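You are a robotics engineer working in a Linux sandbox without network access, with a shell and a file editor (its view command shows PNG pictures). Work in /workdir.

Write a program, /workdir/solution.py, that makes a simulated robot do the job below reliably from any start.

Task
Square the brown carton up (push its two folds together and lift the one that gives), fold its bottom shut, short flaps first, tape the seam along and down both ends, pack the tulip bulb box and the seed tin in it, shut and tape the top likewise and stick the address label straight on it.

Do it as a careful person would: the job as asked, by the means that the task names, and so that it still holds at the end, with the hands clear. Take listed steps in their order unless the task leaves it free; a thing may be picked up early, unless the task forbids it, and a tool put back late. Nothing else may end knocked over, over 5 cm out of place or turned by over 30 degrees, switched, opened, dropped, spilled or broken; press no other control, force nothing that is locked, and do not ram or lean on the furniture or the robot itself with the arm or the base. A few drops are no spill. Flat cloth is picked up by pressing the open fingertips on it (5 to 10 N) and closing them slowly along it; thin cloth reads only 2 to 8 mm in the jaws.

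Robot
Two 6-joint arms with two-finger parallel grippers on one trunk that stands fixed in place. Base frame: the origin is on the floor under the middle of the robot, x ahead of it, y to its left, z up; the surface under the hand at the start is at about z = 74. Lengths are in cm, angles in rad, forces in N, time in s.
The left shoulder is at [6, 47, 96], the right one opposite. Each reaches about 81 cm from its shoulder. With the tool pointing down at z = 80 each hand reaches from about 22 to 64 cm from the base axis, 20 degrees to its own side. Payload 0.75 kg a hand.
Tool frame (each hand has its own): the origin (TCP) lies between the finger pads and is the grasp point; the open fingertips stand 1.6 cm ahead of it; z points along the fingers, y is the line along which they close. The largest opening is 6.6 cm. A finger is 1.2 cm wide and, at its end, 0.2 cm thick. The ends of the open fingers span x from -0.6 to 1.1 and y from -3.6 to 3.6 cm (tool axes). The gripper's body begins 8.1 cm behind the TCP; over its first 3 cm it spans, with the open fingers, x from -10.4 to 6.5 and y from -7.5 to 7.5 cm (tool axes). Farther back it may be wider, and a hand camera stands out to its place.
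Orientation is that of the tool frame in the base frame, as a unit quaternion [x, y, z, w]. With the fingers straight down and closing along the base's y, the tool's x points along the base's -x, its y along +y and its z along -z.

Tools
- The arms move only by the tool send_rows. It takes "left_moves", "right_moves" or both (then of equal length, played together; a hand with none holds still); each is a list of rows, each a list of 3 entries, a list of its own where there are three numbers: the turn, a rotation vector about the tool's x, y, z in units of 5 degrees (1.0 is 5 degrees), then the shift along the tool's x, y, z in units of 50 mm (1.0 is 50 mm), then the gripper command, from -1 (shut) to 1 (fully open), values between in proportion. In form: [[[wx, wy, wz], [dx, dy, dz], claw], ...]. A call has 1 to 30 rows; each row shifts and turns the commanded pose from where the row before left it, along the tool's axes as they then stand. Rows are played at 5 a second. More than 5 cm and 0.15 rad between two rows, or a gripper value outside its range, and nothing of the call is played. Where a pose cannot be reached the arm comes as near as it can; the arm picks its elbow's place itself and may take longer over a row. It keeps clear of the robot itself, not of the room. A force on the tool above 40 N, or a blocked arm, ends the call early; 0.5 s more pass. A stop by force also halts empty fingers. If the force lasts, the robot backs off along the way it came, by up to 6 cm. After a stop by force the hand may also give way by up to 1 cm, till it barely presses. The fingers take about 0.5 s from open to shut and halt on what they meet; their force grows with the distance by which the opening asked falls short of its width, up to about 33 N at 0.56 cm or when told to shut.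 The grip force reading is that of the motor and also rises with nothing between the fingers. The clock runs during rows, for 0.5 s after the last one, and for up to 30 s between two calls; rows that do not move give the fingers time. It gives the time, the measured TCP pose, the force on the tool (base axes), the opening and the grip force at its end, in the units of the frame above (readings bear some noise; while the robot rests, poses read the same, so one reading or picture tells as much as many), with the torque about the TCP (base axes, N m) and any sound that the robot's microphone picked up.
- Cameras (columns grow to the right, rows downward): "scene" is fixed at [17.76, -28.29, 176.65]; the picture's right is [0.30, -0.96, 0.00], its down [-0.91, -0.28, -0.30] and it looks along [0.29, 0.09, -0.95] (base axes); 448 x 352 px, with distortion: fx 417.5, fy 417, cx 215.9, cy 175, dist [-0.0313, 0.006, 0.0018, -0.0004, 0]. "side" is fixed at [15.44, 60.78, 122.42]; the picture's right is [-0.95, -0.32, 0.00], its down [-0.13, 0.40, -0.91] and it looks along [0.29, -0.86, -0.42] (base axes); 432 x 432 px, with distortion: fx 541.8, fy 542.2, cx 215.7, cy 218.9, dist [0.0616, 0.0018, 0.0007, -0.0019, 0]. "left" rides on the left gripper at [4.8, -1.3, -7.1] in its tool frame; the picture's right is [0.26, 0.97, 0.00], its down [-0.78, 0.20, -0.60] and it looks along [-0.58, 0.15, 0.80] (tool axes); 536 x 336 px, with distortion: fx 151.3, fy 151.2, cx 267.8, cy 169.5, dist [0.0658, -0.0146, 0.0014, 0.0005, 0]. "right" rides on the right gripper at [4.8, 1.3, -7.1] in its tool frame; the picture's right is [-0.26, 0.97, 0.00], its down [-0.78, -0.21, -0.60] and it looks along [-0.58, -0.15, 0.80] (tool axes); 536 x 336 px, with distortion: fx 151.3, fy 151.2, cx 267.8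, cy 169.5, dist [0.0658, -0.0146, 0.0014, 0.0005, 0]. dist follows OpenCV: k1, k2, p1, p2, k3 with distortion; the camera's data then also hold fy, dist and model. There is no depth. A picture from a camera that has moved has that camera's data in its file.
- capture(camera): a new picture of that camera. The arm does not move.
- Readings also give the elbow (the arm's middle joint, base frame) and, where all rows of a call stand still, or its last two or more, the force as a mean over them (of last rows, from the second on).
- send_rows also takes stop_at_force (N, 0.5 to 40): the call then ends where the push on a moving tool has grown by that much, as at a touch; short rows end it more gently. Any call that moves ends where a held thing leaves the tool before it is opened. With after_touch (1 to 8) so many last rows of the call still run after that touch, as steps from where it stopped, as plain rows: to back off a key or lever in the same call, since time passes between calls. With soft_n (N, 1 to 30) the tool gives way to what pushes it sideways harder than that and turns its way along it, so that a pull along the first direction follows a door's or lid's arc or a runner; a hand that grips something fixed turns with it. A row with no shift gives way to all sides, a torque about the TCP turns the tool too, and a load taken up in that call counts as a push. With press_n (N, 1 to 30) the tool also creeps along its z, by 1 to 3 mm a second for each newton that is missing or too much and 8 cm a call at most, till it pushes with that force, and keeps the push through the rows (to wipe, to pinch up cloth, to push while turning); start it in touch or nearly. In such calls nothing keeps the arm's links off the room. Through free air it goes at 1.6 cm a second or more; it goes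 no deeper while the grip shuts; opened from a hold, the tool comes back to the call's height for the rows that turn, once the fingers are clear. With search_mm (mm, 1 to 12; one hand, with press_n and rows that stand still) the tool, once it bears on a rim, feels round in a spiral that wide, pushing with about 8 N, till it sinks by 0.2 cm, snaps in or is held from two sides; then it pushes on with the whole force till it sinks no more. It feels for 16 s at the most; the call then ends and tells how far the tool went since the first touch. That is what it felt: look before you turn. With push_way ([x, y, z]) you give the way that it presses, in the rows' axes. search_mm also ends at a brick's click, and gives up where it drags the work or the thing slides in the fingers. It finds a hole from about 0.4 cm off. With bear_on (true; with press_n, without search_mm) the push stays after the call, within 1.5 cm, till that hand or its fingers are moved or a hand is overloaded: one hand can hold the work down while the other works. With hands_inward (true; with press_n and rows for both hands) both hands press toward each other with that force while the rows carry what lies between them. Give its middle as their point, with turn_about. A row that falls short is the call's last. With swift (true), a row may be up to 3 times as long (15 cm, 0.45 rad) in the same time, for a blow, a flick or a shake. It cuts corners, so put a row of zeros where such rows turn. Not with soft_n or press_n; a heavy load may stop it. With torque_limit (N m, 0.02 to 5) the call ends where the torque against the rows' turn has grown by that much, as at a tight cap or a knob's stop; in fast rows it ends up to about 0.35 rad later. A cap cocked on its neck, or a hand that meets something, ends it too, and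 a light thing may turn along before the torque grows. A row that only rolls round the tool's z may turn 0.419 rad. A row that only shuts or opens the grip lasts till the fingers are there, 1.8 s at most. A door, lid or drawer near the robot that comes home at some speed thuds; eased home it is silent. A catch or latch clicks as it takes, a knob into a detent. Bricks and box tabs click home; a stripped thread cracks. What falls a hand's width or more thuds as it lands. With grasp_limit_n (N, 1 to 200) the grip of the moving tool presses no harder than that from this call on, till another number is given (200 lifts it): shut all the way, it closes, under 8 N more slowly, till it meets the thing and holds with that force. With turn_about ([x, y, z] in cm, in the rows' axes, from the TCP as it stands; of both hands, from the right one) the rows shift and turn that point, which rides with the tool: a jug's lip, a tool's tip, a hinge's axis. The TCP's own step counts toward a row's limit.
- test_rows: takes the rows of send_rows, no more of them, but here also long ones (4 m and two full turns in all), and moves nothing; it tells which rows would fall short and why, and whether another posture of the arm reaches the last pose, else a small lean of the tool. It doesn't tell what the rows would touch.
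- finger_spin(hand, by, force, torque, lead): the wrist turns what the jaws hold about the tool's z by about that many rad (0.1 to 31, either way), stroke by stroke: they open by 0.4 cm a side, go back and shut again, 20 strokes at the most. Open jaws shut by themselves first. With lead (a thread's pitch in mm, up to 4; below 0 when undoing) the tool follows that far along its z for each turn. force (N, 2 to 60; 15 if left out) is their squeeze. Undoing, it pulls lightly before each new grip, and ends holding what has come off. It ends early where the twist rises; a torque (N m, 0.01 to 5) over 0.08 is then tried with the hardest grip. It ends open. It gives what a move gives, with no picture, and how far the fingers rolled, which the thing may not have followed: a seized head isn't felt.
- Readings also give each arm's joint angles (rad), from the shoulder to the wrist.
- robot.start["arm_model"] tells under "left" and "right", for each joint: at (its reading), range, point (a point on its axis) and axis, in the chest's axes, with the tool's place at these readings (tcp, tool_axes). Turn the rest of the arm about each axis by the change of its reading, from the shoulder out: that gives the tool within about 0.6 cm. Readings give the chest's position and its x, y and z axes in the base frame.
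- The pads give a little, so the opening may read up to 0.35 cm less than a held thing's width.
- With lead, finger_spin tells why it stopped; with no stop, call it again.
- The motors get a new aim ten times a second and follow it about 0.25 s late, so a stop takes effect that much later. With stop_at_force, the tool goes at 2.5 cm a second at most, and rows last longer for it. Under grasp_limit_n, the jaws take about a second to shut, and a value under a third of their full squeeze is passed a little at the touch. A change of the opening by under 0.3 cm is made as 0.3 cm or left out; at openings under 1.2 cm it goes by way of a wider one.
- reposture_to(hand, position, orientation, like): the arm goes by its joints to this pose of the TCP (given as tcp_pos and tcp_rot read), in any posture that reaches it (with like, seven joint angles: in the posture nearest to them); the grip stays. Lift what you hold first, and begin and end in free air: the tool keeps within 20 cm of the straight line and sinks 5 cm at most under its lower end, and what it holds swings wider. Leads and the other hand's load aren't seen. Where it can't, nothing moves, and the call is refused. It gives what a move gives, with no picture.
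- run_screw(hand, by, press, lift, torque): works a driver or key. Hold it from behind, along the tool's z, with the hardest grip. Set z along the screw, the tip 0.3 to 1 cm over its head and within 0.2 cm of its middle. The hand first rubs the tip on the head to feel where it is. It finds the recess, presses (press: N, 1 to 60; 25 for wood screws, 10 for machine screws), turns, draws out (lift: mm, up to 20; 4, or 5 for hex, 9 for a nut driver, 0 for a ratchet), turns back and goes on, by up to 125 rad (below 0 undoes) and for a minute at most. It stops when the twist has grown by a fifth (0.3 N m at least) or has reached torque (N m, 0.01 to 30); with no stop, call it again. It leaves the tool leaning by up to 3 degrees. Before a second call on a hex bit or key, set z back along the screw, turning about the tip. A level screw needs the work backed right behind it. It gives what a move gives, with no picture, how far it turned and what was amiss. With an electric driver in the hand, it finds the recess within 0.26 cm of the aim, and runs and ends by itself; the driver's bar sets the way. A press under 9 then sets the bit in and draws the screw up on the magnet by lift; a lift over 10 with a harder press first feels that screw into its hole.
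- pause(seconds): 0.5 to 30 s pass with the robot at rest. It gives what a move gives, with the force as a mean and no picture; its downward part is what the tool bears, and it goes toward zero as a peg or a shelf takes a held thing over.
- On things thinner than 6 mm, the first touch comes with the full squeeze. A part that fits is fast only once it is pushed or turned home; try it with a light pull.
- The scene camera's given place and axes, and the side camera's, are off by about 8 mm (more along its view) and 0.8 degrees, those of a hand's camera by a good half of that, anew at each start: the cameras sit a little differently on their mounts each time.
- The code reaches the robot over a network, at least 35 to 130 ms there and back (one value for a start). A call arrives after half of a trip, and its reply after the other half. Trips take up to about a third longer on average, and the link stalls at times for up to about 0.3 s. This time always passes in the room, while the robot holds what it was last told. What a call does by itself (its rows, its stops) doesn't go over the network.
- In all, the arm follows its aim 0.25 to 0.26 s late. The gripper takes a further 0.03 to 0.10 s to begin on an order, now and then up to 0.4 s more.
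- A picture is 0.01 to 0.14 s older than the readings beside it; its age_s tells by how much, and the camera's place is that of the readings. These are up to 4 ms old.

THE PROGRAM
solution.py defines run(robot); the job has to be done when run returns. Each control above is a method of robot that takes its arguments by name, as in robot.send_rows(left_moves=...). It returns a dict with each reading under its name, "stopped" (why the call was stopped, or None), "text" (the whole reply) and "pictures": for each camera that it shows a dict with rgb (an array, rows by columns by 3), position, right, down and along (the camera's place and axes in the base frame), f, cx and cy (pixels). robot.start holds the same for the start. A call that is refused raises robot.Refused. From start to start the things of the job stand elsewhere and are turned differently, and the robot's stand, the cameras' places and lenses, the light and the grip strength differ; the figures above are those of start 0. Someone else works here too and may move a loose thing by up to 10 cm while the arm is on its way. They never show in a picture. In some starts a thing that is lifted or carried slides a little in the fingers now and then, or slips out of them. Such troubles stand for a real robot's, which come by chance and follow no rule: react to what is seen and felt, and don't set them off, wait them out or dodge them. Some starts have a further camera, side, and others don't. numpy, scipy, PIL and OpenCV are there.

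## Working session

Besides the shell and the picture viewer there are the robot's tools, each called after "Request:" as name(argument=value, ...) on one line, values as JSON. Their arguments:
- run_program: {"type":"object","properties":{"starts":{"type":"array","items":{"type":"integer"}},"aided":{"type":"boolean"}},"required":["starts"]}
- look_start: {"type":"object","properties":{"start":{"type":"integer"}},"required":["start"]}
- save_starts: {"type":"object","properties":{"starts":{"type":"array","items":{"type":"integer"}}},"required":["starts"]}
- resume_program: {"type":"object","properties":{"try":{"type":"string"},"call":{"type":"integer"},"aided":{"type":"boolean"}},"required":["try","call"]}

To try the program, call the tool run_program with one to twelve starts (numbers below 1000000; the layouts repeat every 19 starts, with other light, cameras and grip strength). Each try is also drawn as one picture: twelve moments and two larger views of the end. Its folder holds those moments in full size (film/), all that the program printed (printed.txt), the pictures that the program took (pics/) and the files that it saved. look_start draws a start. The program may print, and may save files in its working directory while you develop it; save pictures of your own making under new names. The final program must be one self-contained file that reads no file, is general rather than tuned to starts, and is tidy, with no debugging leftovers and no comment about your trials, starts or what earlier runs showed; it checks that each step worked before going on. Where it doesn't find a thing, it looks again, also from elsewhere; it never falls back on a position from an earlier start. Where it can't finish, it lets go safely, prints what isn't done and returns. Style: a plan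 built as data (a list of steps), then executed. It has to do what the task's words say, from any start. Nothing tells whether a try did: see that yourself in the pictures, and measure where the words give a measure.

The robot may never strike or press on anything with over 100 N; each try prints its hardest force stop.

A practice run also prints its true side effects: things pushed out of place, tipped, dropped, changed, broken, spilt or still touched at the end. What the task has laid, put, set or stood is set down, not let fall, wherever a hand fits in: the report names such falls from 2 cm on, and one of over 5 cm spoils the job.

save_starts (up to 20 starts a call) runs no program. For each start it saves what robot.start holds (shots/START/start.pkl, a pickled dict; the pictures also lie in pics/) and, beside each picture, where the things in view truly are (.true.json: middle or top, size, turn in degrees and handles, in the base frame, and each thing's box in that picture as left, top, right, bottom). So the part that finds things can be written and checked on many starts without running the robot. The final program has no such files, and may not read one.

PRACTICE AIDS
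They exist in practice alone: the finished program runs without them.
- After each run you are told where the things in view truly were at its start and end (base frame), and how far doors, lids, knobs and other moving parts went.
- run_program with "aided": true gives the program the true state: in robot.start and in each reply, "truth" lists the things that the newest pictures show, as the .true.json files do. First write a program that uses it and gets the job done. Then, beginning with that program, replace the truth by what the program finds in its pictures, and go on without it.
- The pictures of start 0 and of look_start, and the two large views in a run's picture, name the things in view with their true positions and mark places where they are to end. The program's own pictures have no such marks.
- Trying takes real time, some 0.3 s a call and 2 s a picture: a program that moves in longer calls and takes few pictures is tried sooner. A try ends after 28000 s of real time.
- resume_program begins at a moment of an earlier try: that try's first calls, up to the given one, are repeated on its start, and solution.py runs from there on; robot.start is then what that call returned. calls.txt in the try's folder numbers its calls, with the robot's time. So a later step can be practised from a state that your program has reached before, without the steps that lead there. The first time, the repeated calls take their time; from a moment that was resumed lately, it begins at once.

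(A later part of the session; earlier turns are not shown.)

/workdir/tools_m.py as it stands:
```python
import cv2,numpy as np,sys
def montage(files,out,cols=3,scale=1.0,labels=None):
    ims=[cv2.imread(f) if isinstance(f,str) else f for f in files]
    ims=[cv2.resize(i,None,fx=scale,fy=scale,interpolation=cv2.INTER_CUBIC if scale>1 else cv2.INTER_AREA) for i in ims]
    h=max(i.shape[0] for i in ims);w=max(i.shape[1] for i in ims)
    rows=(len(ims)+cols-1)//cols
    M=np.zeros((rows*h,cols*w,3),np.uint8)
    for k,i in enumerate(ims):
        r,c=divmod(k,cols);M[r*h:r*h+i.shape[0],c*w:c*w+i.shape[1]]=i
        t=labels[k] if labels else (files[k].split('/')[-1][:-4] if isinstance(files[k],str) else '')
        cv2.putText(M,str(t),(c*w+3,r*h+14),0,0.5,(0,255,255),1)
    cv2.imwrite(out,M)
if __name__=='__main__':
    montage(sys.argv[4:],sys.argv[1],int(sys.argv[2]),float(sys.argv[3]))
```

View /workdir/v/a.png

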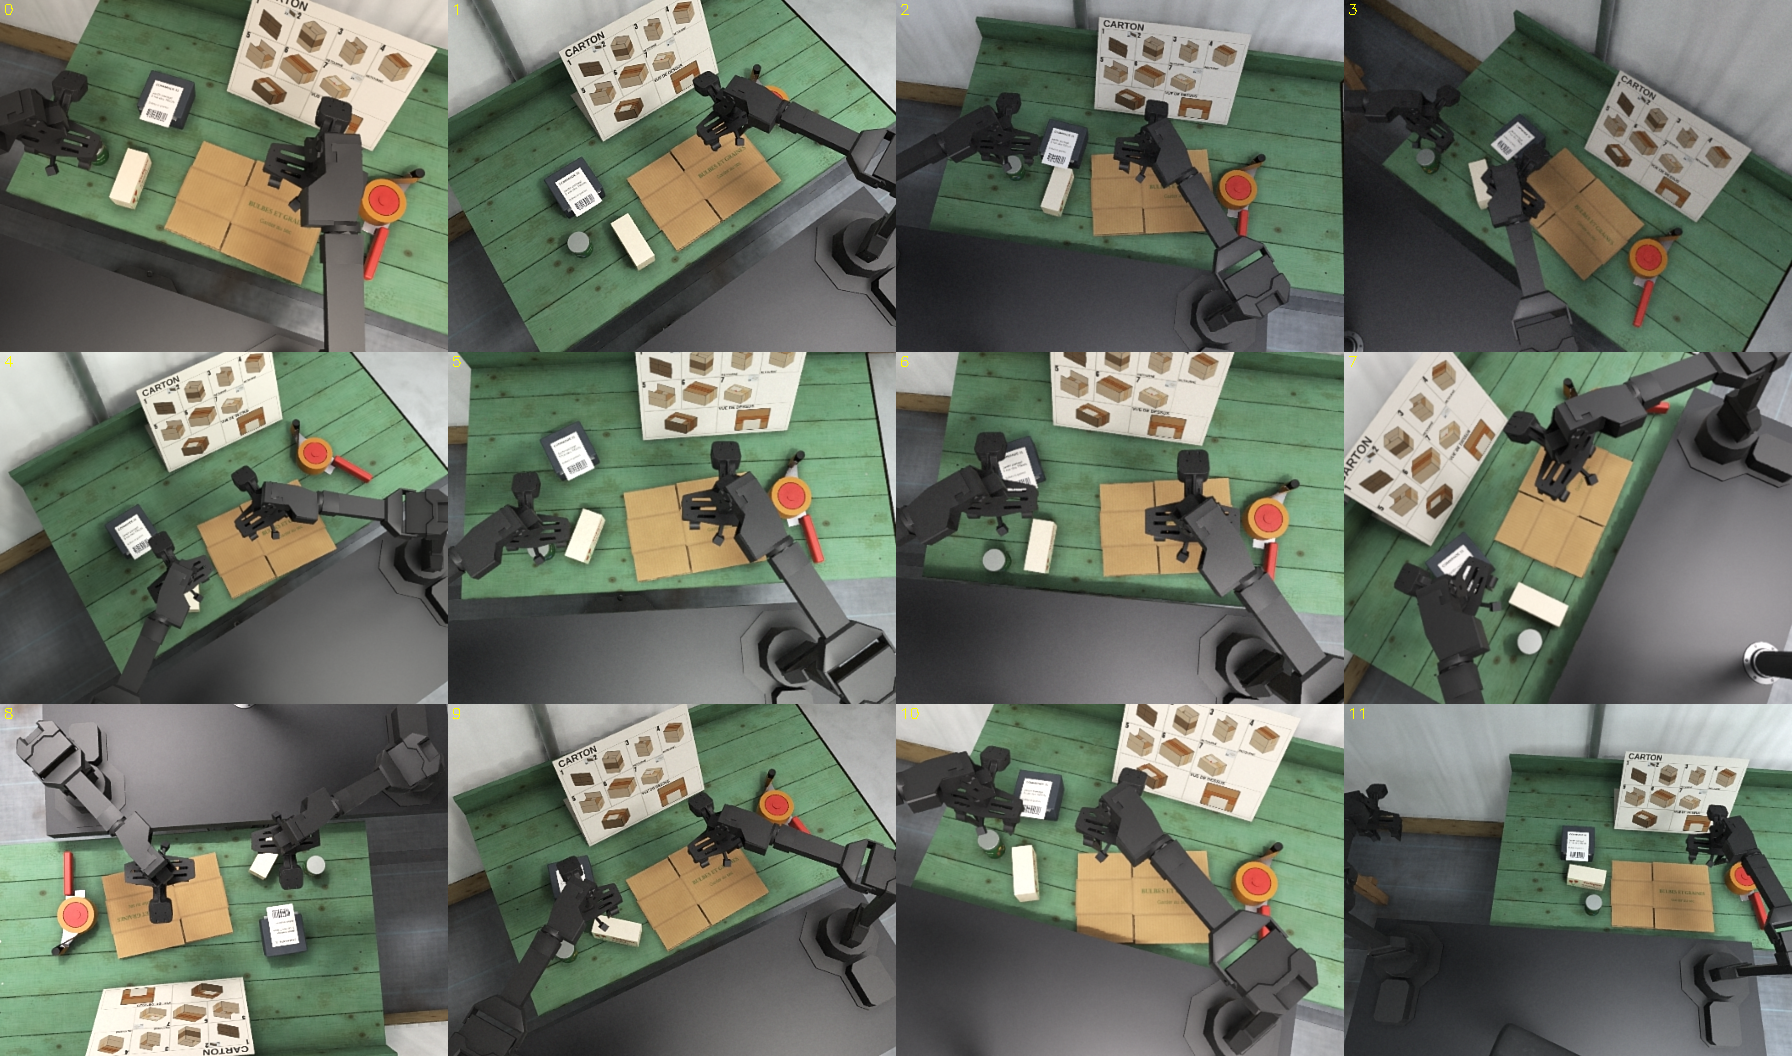

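View /workdir/v/c.png

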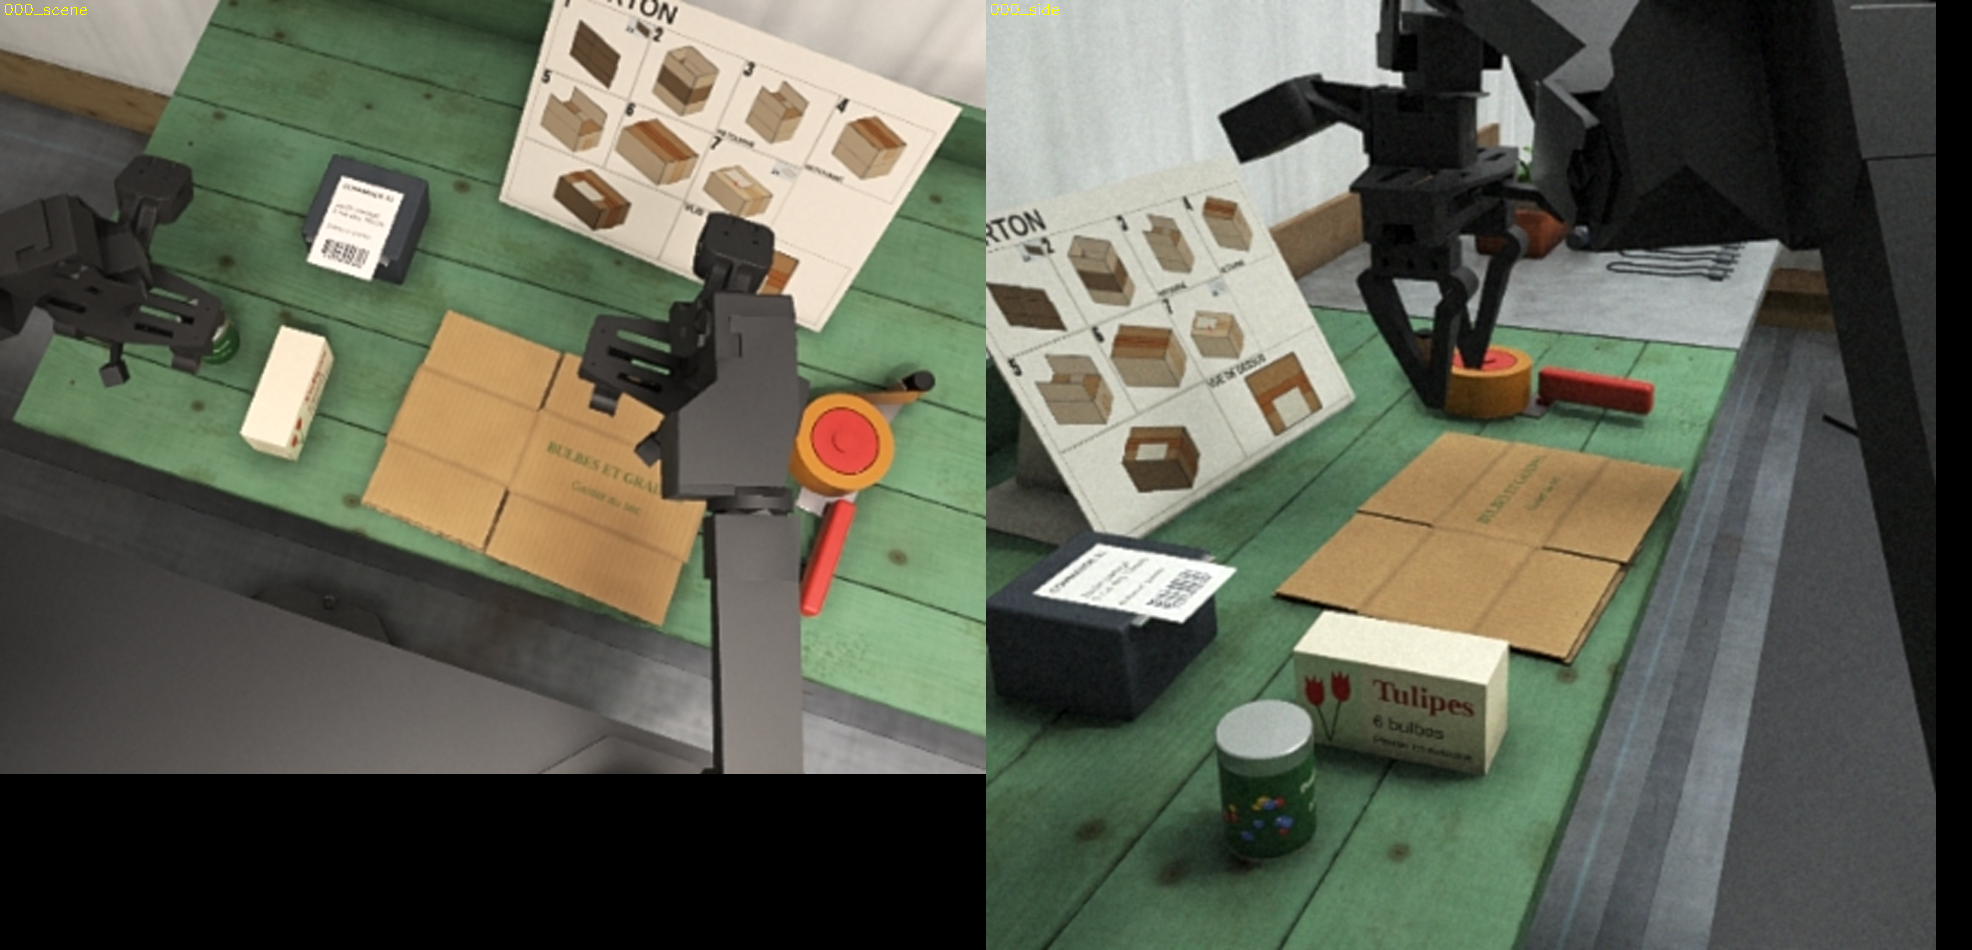

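```bash
cd /workdir; cat > lib0.py <<'E'
import numpy as np, cv2, time, json
from scipy.spatial.transform import Rotation as Rot

def unit(v):
    v=np.asarray(v,float); return v/np.linalg.norm(v)
def frame(z,y):
    z=unit(z); y=np.asarray(y,float); y=unit(y-z*(y@z)); return np.column_stack([np.cross(y,z),y,z])
def frame_zx(z,x):
    z=unit(z); x=np.asarray(x,float); x=unit(x-z*(x@z)); return np.column_stack([x,np.cross(z,x),z])
def rv(v): return Rot.from_rotvec(v).as_matrix()
def logm(R): return Rot.from_matrix(R).as_rotvec()

class Bot:
    def __init__(s,robot):
        s.r=robot; s.last=robot.start; s.cmd={}; s.grip={'left':1.,'right':1.}
        for h in ('left','right'): s.cmd[h]=s.pose(h)
    def pose(s,h):
        return np.array(s.last[h+'_tcp_pos'],float),Rot.from_quat(s.last[h+'_tcp_rot']).as_matrix()
    def rows(s,h,p,R,n,g):
        p0,R0=s.cmd[h]; w=logm(R0.T@R); out=[]; Rc=R0
        for i in range(n):
            out.append([list(w/n/np.radians(5)),list(Rc.T@(p-p0)/n/5),g]); Rc=Rc@rv(w/n)
        return out
    def go(s,step=2.5,astep=0.12,hold=0,kw={},**T):
        n=1
        for h,t in T.items():
            p0,R0=s.cmd[h]
            n=max(n,int(np.ceil(np.linalg.norm(np.array(t[0])-p0)/step)),int(np.ceil(np.linalg.norm(logm(R0.T@t[1]))/astep)))
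        M={}
        for h,t in T.items():
            if len(t)>2: s.grip[h]=t[2]
            M[h+'_moves']=s.rows(h,np.array(t[0],float),t[1],n,s.grip[h])+[[[0,0,0],[0,0,0],s.grip[h]]]*hold
            s.cmd[h]=(np.array(t[0],float),t[1])
        for i in range(0,n+hold,30):
            s.last=s.r.send_rows(**{k:v[i:i+30] for k,v in M.items()},**kw)
        for h in T:
            p,R=s.pose(h)
            print(h,'t',s.last['t'],'cmd',s.cmd[h][0].round(1),'err',(p-s.cmd[h][0]).round(2),np.degrees(logm(R@s.cmd[h][1].T)).round(1),'F',s.last[h+'_ft_force'],'w',s.last[h+'_gripper_width'],s.last['stopped'])
        return s.last
E
cat > body.py <<'E'
def run(robot):
    b=Bot(robot)
    print([a for a in dir(robot) if not a.startswith('_')])
    D=frame([0,0,-1],[0,1,0])
    r=b.go(right=([45,-60,98],D)); print(r['text']); print(r.keys(), r['pictures'].keys())
    robot.capture(camera='right')
    b.go(right=([58,-58,88],frame([-.3,0,-1],[0,1,0])));robot.capture(camera='right')
    b.go(right=([58,-58,83.5],frame([-.5,0,-1],[0,1,0])));robot.capture(camera='right')
    b.go(right=([40,-60,90],frame([-.5,0,-1],[0,1,0])));robot.capture(camera='right')
    b.go(right=([45,-58,85],frame([-.5,0,-1],[0,1,0])));robot.capture(camera='right')
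    b.go(right=([55,-45,90],frame([0,-.5,-1],[-1,0,0])))
    b.go(right=([57,-50,80],frame([0,-.5,-1],[-1,0,0])));r=robot.capture(camera='right'); print(r.keys(), r['text'])
    b.go(right=([50,-30,100],D))
    b.go(right=([57,-28,90],frame([.3,0,-1],[0,1,0])));robot.capture(camera='right')
    b.go(right=([58,-18,92],frame([.3,0,-1],[0,1,0])));robot.capture(camera='right')
    b.go(left=([45,0,86],frame([.3,-.3,-1],[0,1,0])));robot.capture(camera='left')
    b.go(left=([49,-1,83],frame([.7,-.5,-1],[0,1,0])));robot.capture(camera='left')
    robot.capture(camera='scene');robot.capture(camera='side')
E
cat lib0.py body.py > solution.py
```

```text
(no output)
```

Request:
run_program(starts=[0], aided=true)

```text
start 0: the program ran to its end; ended at 25 s after 24 calls; force stops 0; side effects: none; picture: runs/002_start0/film.png
truly, at the start (base frame, cm): brown carton middle [43.0, -22.6, 74.2], turned -95.0 degrees; tulip bulb box middle [40.0, 0.0, 77.5], turned 1.0 degrees; brown carton inside top [38.6, -22.2, 81.8], turned -95.0 degrees; seed tin middle [44.1, 11.4, 77.7], turned -57.0 degrees; address label middle [60.1, -1.1, 81.5], turned -90.0 degrees; brown carton back wall middle [41.8, -37.5, 75.1], turned to 178.0 degrees (shut 90.0, open 0.0); brown carton back bottom flap middle [32.9, -36.8, 75.1], turned to 0.0 degrees (shut 90.0, open 0.0); brown carton back top flap middle [50.7, -38.2, 75.1], turned to 0.0 degrees (shut 90.0, open 0.0); brown carton left bottom flap middle [34.8, -18.9, 74.8], turned to 0.0 degrees (shut 90.0, open 0.0); label feeder middle [62.7, -1.1, 77.7], turned -90.0 degrees; brown carton front bottom flap middle [34.2, -21.8, 74.2], turned to 0.0 degrees (shut 90.0, open 0.0); brown carton left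 wall middle [43.3, -19.6, 74.8], turned to 2.0 degrees (shut 90.0, open 0.0); brown carton front top flap middle [51.9, -23.3, 74.2], turned to 0.0 degrees (shut 90.0, open 0.0); brown carton left top flap middle [51.7, -20.3, 74.8], turned to 0.0 degrees (shut 90.0, open 0.0); red tape gun middle [49.5, -60.9, 76.9], turned -7.0 degrees
truly, at the end (base frame, cm): brown carton middle [43.0, -22.6, 74.2], turned -95.0 degrees; tulip bulb box middle [40.0, 0.0, 77.5], turned 1.0 degrees; brown carton inside top [38.6, -22.2, 81.8], turned -95.0 degrees; seed tin middle [44.1, 11.4, 77.7], turned -57.0 degrees; address label middle [60.1, -1.1, 81.5], turned -90.0 degrees; label feeder middle [62.7, -1.1, 77.7], turned -90.0 degrees; brown carton left top flap middle [51.7, -20.3, 74.8], turned to 0.0 degrees (shut 90.0, open 0.0); brown carton left wall middle [43.3, -19.6, 74.8], turned to 2.0 degrees (shut 90.0, open 0.0); brown carton front top flap middle [51.9, -23.3, 74.2], turned to 0.0 degrees (shut 90.0, open 0.0); brown carton left bottom flap middle [34.8, -18.9, 74.8], turned to 0.0 degrees (shut 90.0, open 0.0); brown carton front bottom flap middle [34.2, -21.8, 74.2], turned to 0.0 degrees (shut 90.0, open 0.0); brown carton back top flap middle [50.7, -38.2, 75.1], turned to 0.0 degrees (shut 90.0, open 0.0); leaflet middle [79.3, -36.8, 87.3], turned -97.0 degrees; brown carton back wall middle [41.8, -37.5, 75.1], turned to 178.0 degrees (shut 90.0, open 0.0); brown carton back bottom flap middle [32.9, -36.8, 75.1], turned to 0.0 degrees (shut 90.0, open 0.0)
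truly, parts that move: brown carton back wall turns from 90 (shut) to 0 (open) degrees: 178 at the start, 178 to 178 on the way, 178 at the end; brown carton back bottom flap turns from 90 (shut) to 0 (open) degrees: 0 at the start, 0 to 0 on the way, 0 at the end; brown carton back top flap turns from 90 (shut) to 0 (open) degrees: 0 at the start, 0 to 0 on the way, 0 at the end; brown carton left bottom flap turns from 90 (shut) to 0 (open) degrees: 0 at the start, 0 to 0 on the way, 0 at the end; brown carton front bottom flap turns from 90 (shut) to 0 (open) degrees: 0 at the start, 0 to 0 on the way, 0 at the end; brown carton left wall turns from 90 (shut) to 0 (open) degrees: 2 at the start, 2 to 2 on the way, 2 at the end; brown carton front top flap turns from 90 (shut) to 0 (open) degrees: 0 at the start, 0 to 0 on the way, 0 at the end; brown carton left top flap turns from 90 (shut) to 0 (open) degrees: 0 at the start, 0 to 0 on the way, 0 at the end
8.] err [-0.17  0.19 -0.09] [0.5 0.3 0. ] F [-4.2, 0.1, -1.2] w 6.59 None
t: 2.8
left_tcp_pos: [34.87, 5.13, 102.49]
left_tcp_rot: [0.003, 1.0, 0.007, -0.005]
left_ft_force: [4.0, -4.5, 1.3]
left_moment: [0.05, 0.06, 0.02]
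left_gripper_width: 6.59
left_finger_force: 0.0
left_joint angles: [0.967, 0.588, 0.0, 0.822, 0.0, 1.749, 0.962]
left_elbow: [18.29, 29.2, 117.7]
right_tcp_pos: [44.83, -59.81, 97.91]
right_tcp_rot: [0.0, 1.0, 0.004, -0.003]
right_ft_force: [-4.2, 0.1, -1.2]
right_moment: [-0.03, 0.16, 0.02]
right_gripper_width: 6.59
right_finger_force: 0.0
right_joint angles: [-0.323, 0.199, 0.0, 1.585, 0.007, 1.367, -0.325]
right_elbow: [17.2, -50.7, 124.21]
right joints allow a turn about the tool's z of: [3.316, -2.618]
chest position: [-0.0, -0.01, 95.99]
chest axes: [[1.0, 0.0, 0.0], [0.0, 1.0, 0.0], [0.0, 0.0, 1.0]]
dict_keys(['stopped', 'text', 't', 'left_tcp_pos', 'left_tcp_rot', 'left_ft_force', 'left_moment', 'left_gripper_width', 'left_finger_force', 'left_joint angles', 'left_elbow', 'right_tcp_pos', 'right_tcp_rot', 'right_ft_force', 'right_moment', 'right_gripper_width', 'right_finger_force', 'right_joint angles', 'right_elbow', "right joints allow a turn about the tool's z of", 'chest position', 'chest axes', 'truth', 'pictures']) dict_keys([])
right t 4.8 cmd [ 58. -58.  88.] err [0.1  0.18 0.1 ] [ 0.7 -0.   0.4] F [-8.8, 2.2, 0.0] w 6.59 None
right t 5.6 cmd [ 58.  -58.   83.5] err [0.12 0.22 3.16] [ 0.5 -7.1  0. ] F [-3.9, 1.2, 1.9] w 6.59 None
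right t 7.9 cmd [ 40. -60.  90.] err [-0.55  0.36  0.32] [ 0.8 -6.4 -0.1] F [4.7, -2.3, 0.1] w 6.59 None
right t 9.1 cmd [ 45. -58.  85.] err [-0.42  0.3   1.67] [ 0.5 -6.8  0.2] F [-5.2, 1.2, 0.3] w 6.59 None
right t 12.5 cmd [ 55. -45.  90.] err [-1.15  0.09  1.69] [-0.2 -5.5 -0.4] F [2.8, 2.0, -2.0] w 6.59 None
right t 14.1 cmd [ 57. -50.  80.] err [0.02 0.26 3.26] [ 0.2 -6.7  0.1] F [-5.1, -1.0, 1.3] w 6.59 None
dict_keys(['stopped', 'text', 'taken', 'truth', 'pictures']) taken
right t 17.5 cmd [ 50. -30. 100.] err [-2.03 -0.03  1.25] [-0.7 -6.   0.2] F [2.8, 1.2, -1.8] w 6.59 None
right t 19.2 cmd [ 57. -28.  90.] err [-0.78 -0.06  3.48] [ 0.  -7.1 -0.2] F [0.7, 0.2, 1.6] w 6.59 None
right t 20.8 cmd [ 58. -18.  92.] err [-1.32 -0.04  3.2 ] [-0.  -7.   0.3] F [-5.2, -4.2, -1.2] w 6.59 None
left t 23.2 cmd [45.  0. 86.] err [-0.12 -0.11  0.7 ] [-0.5  0.2  0.4] F [0.8, -0.3, 2.0] w 6.59 None
left t 24.5 cmd [49. -1. 83.] err [ 0.13 -0.14  0.69] [-0.7  0.   0.4] F [0.4, -0.6, 1.8] w 6.59 None
```

```bash
cd /workdir; ls runs/002_start0 runs/002_start0/*/ | head -70; cat runs/002_start0/calls.txt | cut -c1-200 | head -30; head -5 runs/002_start0/printed.txt; python3 tools_m.py v/a.png 3 1.2 runs/002_start0/pics/*_right.png
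```

```text
runs/002_start0:
calls.txt
film
film.png
pics
printed.txt
solution.py

runs/002_start0/film/:
00_0s.png
01_6s.png
02_6s.png
03_12s.png
04_12s.png
05_19s.png
06_19s.png
07_24s.png
08_24s.png
09_25s.png
10_25s.png
11_25s.png

runs/002_start0/pics/:
000_left.json
000_left.png
000_right.json
000_right.png
000_scene.json
000_scene.png
000_side.json
000_side.png
002_right.json
002_right.png
004_right.json
004_right.png
007_right.json
007_right.png
009_right.json
009_right.png
011_right.json
011_right.png
015_right.json
015_right.png
019_right.json
019_right.png
021_right.json
021_right.png
023_left.json
023_left.png
026_left.json
026_left.png
027_scene.json
027_scene.png
028_side.json
028_side.png
1 2.8 s send_rows
2 2.8 s capture
3 4.8 s send_rows
4 4.8 s capture
5 5.6 s send_rows
6 5.7 s capture
7 7.9 s send_rows
8 7.9 s capture
9 9.1 s send_rows
10 9.1 s capture
11 12.5 s send_rows
12 14.1 s send_rows
13 14.1 s capture
14 17.5 s send_rows
15 19.2 s send_rows
16 19.3 s capture
17 20.8 s send_rows
18 20.9 s capture
19 23.2 s send_rows
20 23.3 s capture
21 24.5 s send_rows
22 24.5 s capture
23 24.6 s capture
24 24.6 s capture
['Refused', 'start']
right t 2.8 cmd [ 45. -60.  98.] err [-0.17  0.19 -0.09] [0.5 0.3 0. ] F [-4.2, 0.1, -1.2] w 6.59 None
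t: 2.8
left_tcp_pos: [34.87, 5.13, 102.49]
left_tcp_rot: [0.003, 1.0, 0.007, -0.005]
```

View /workdir/v/a.png

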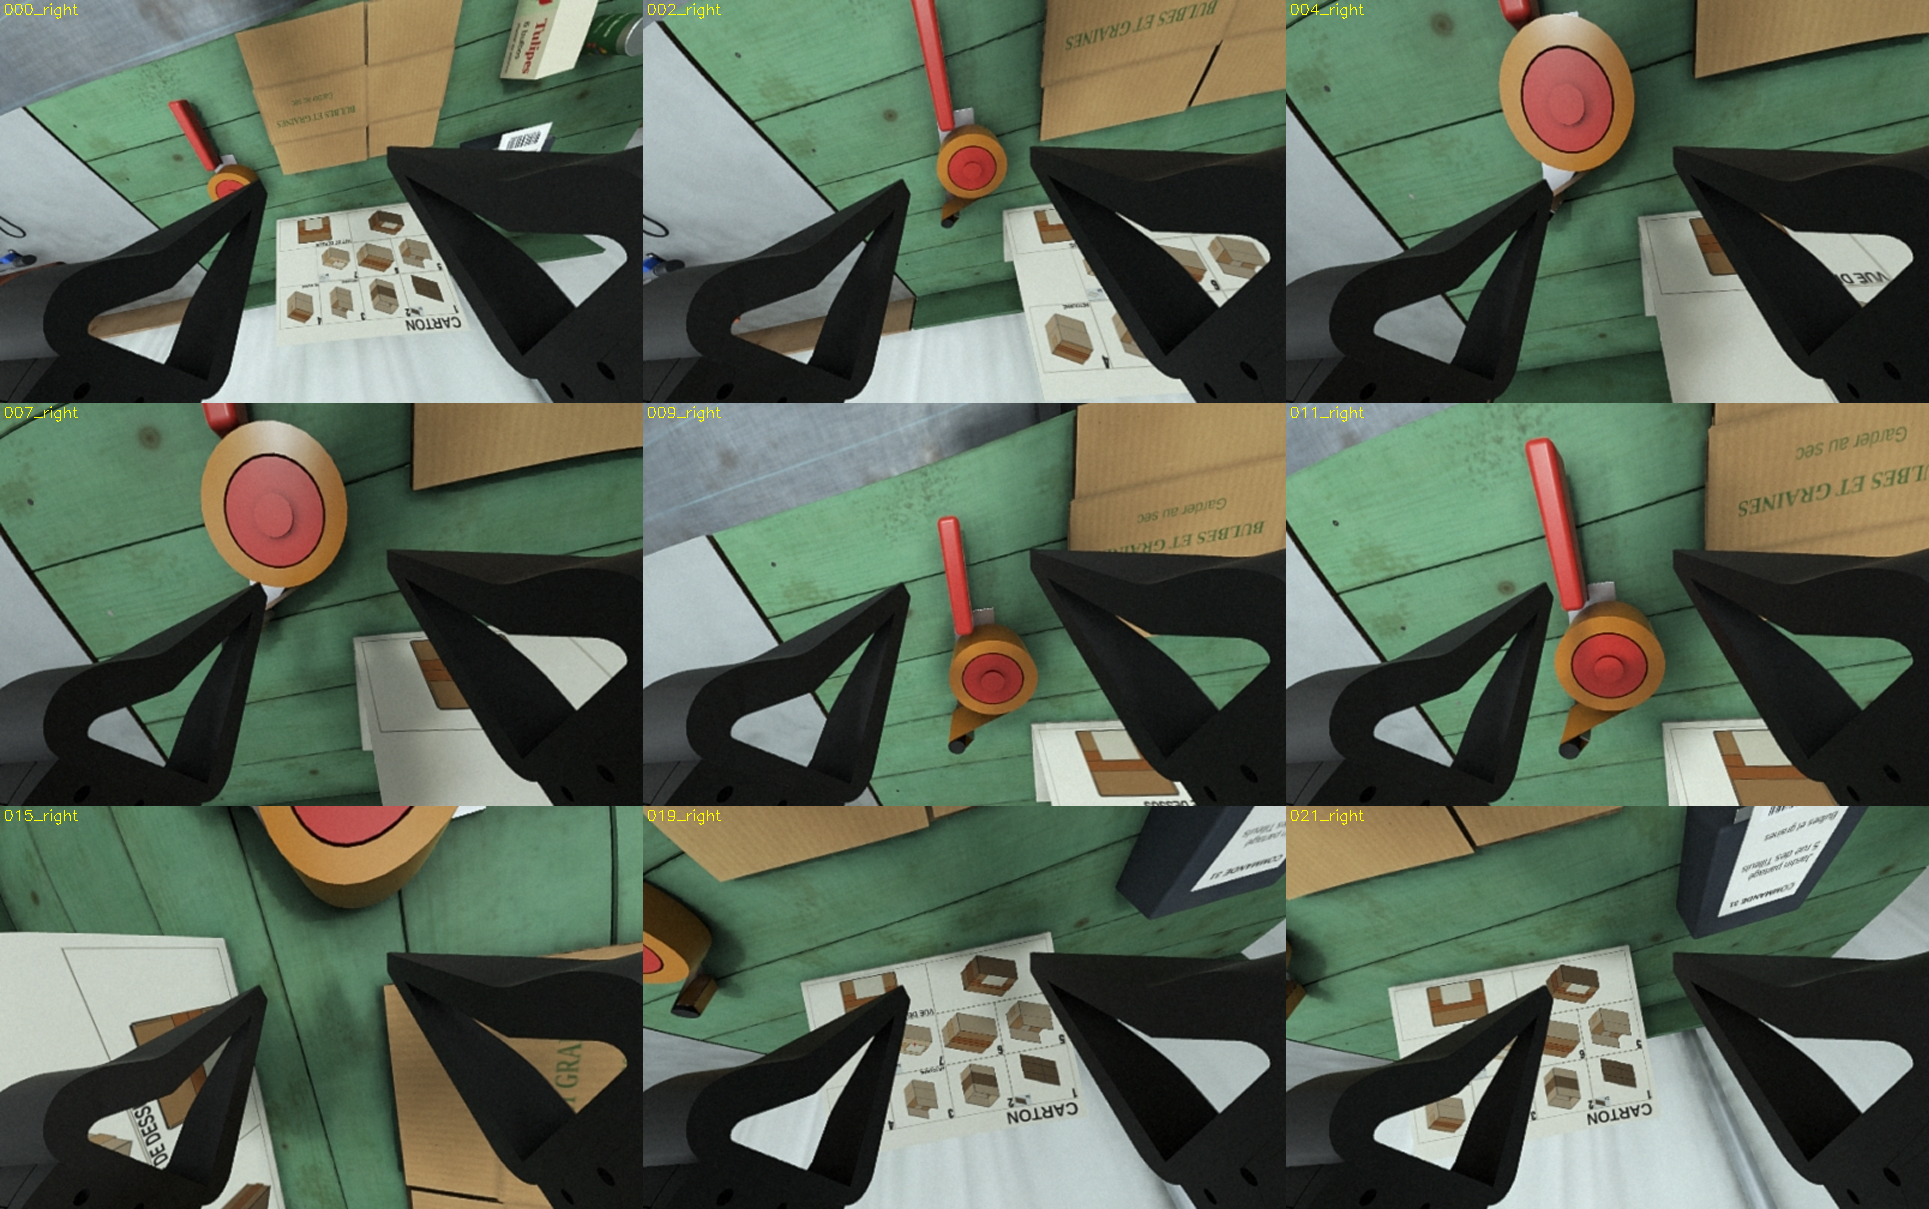

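```bash
cd /workdir; python3 tools_m.py v/a.png 2 1.6 runs/002_start0/pics/02[36]_left.png runs/002_start0/pics/027_scene.png runs/002_start0/film/03*.png; python3 -c "
import cv2;print(cv2.imread('runs/002_start0/film.png').shape,cv2.imread('runs/002_start0/film/00_0s.png').shape)"
```

```text
(1000, 1280, 3) (400, 640, 3)
```

View /workdir/v/a.png

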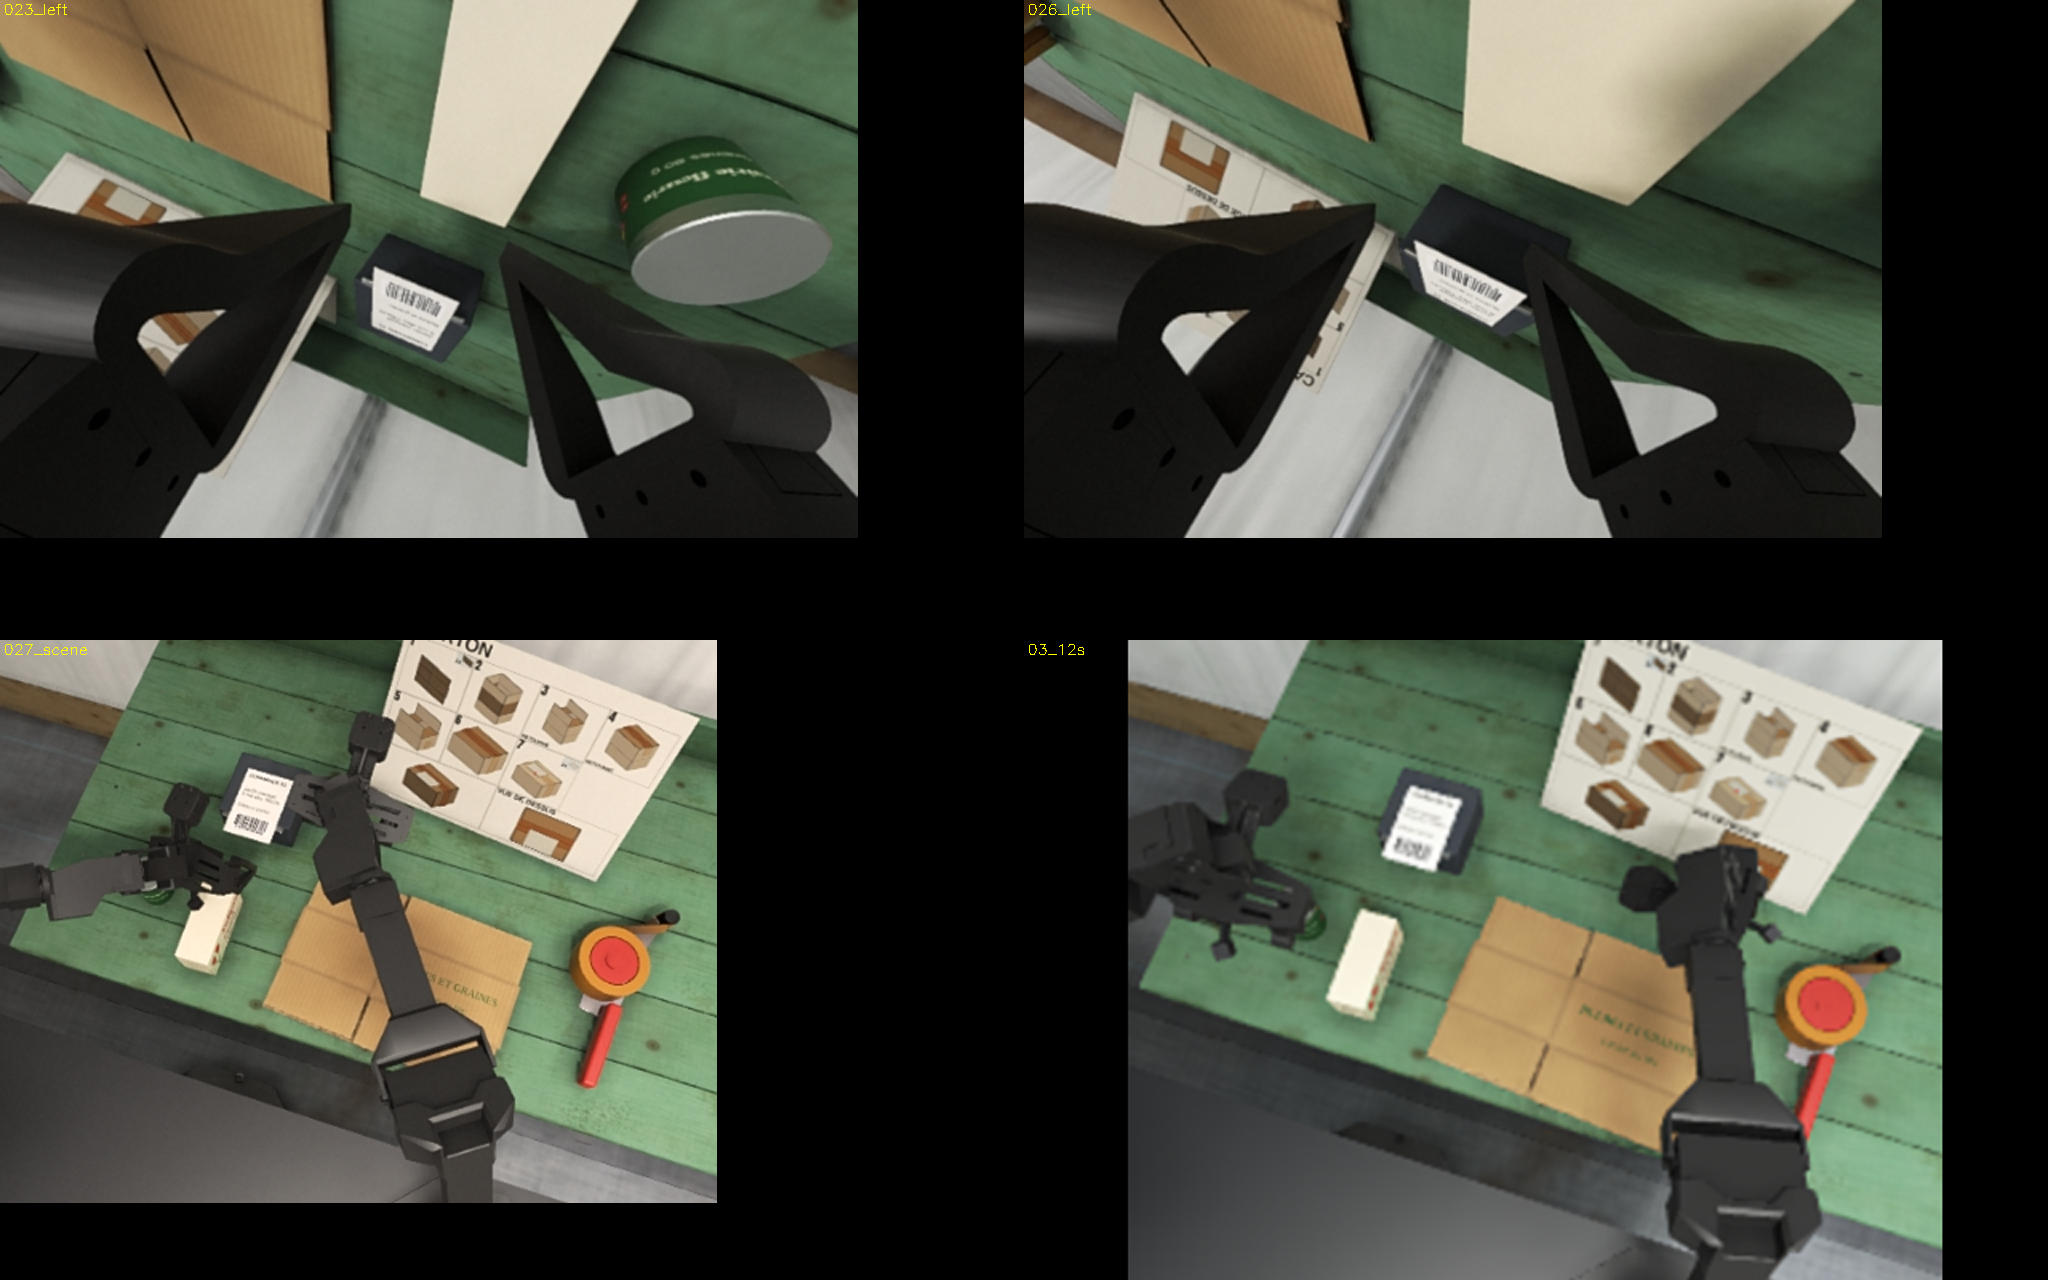

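View /workdir/runs/002_start0/film.png

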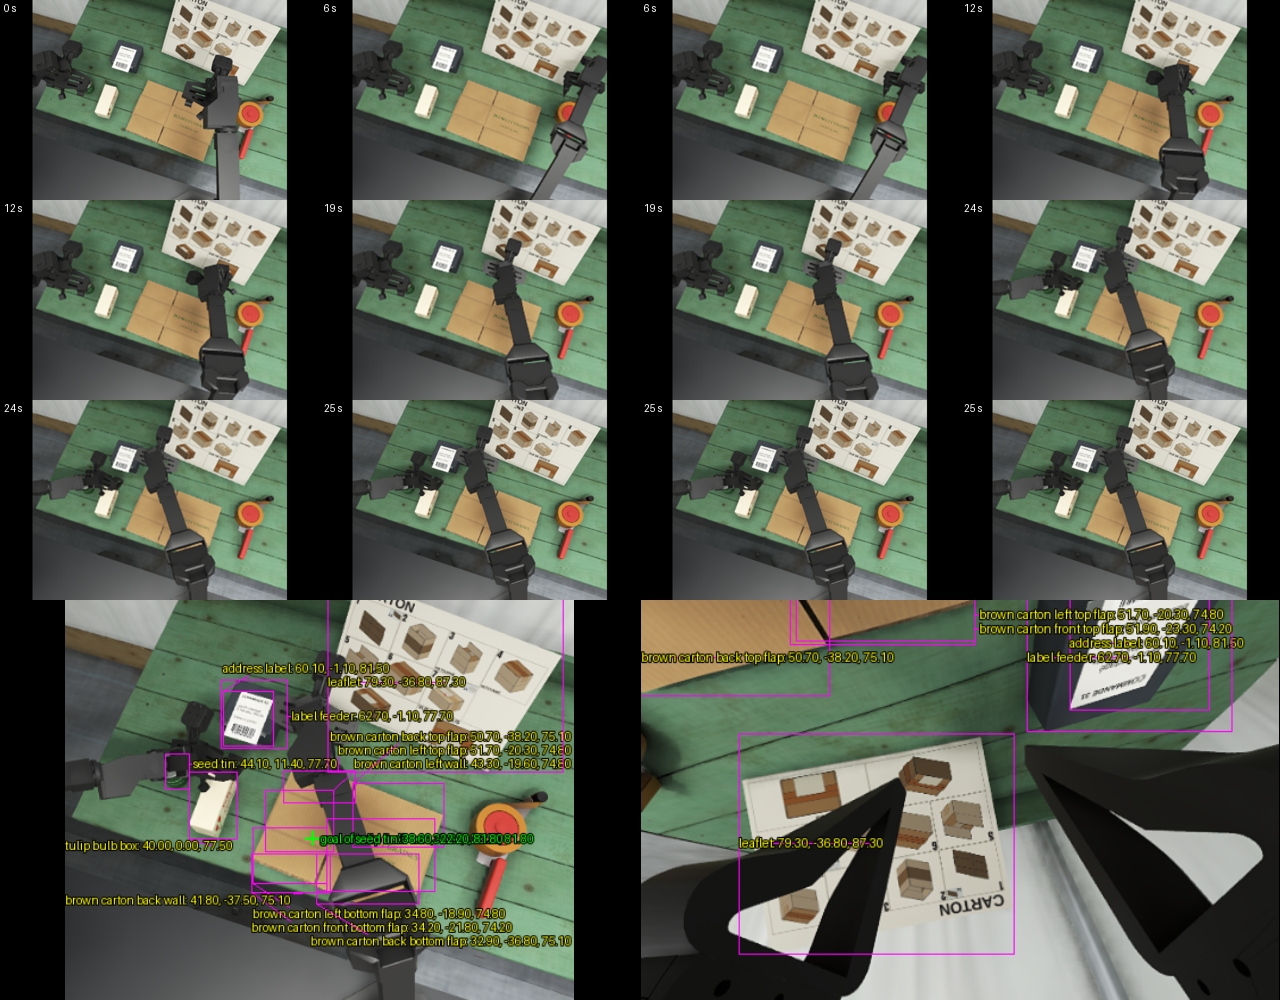

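```bash
cd /workdir; cat > vt.py <<'E'
import cv2,numpy as np,json
def loadpic(f):
    d=json.load(open(f[:-4]+'.json')); d={k:(np.array(v,float) if isinstance(v,list) else v) for k,v in d.items()}
    d['rgb']=cv2.imread(f)[:,:,::-1].copy(); return d
def project(p,P):
    P=np.asarray(P,float)-p['position']
    z=P@p['along']; z=np.where(z<1e-3,1e-3,z); x=P@p['right']/z; y=P@p['down']/z
    k1,k2,p1,p2,k3=p.get('dist',np.zeros(5)); r=x*x+y*y; rc=np.minimum(r,5); g=1+k1*rc+k2*rc*rc+k3*rc**3
    return np.stack([p['f']*(x*g+2*p1*x*y+p2*(r+2*x*x))+p['cx'],p.get('fy',p['f'])*(y*g+p1*(r+2*y*y)+2*p2*x*y)+p['cy']],-1)
def ray(p,uv):
    uv=np.asarray(uv,float)
    K=np.array([[p['f'],0,p['cx']],[0,p.get('fy',p['f']),p['cy']],[0,0,1]])
    n=cv2.undistortPoints(uv.reshape(-1,1,2),K,np.array(p['dist'],float)).reshape(uv.shape)
    return n[...,:1]*p['right']+n[...,1:]*p['down']+p['along']
def hit(p,uv,z):
    d=ray(p,uv); return p['position']+d*((z-p['position'][2])/d[...,2:])
def plane(p,o,u,v,w,h,s):
    a,b=np.meshgrid(np.arange(int(w*s))/s,np.arange(int(h*s))/s)
    m=project(p,np.array(o)+a[...,None]*np.array(u)+b[...,None]*np.array(v)).astype(np.float32)
    return cv2.remap(p['rgb'],m[...,0],m[...,1],cv2.INTER_CUBIC)[:,:,::-1].copy()
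def top(p,z=74,x0=0,x1=95,y0=-85,y1=55,s=4,grid=10):
    im=plane(p,[x1,y1,z],[0,-1,0],[-1,0,0],y1-y0,x1-x0,s)
    if grid:
        for x in range(int(np.ceil(x0/grid))*grid,int(x1),grid):
            cv2.putText(im,str(x),(0,int((x1-x)*s)),0,.35,(0,255,255))
            for y in range(int(np.ceil(y0/grid))*grid,int(y1),grid):
                cv2.circle(im,(int((y1-y)*s),int((x1-x)*s)),1,(255,0,255),-1)
        for y in range(int(np.ceil(y0/grid))*grid,int(y1),grid): cv2.putText(im,str(y),(int((y1-y)*s)-8,im.shape[0]-3),0,.35,(0,255,255))
    return im
E
python3 - <<'E'
from vt import *; from tools_m import *
montage([top(loadpic(f'shots/{i}/pics/000_scene.png'),s=3.3) for i in range(19)],'v/a.png',4,1,list(range(19)))
E
```

```text
(no output)
```

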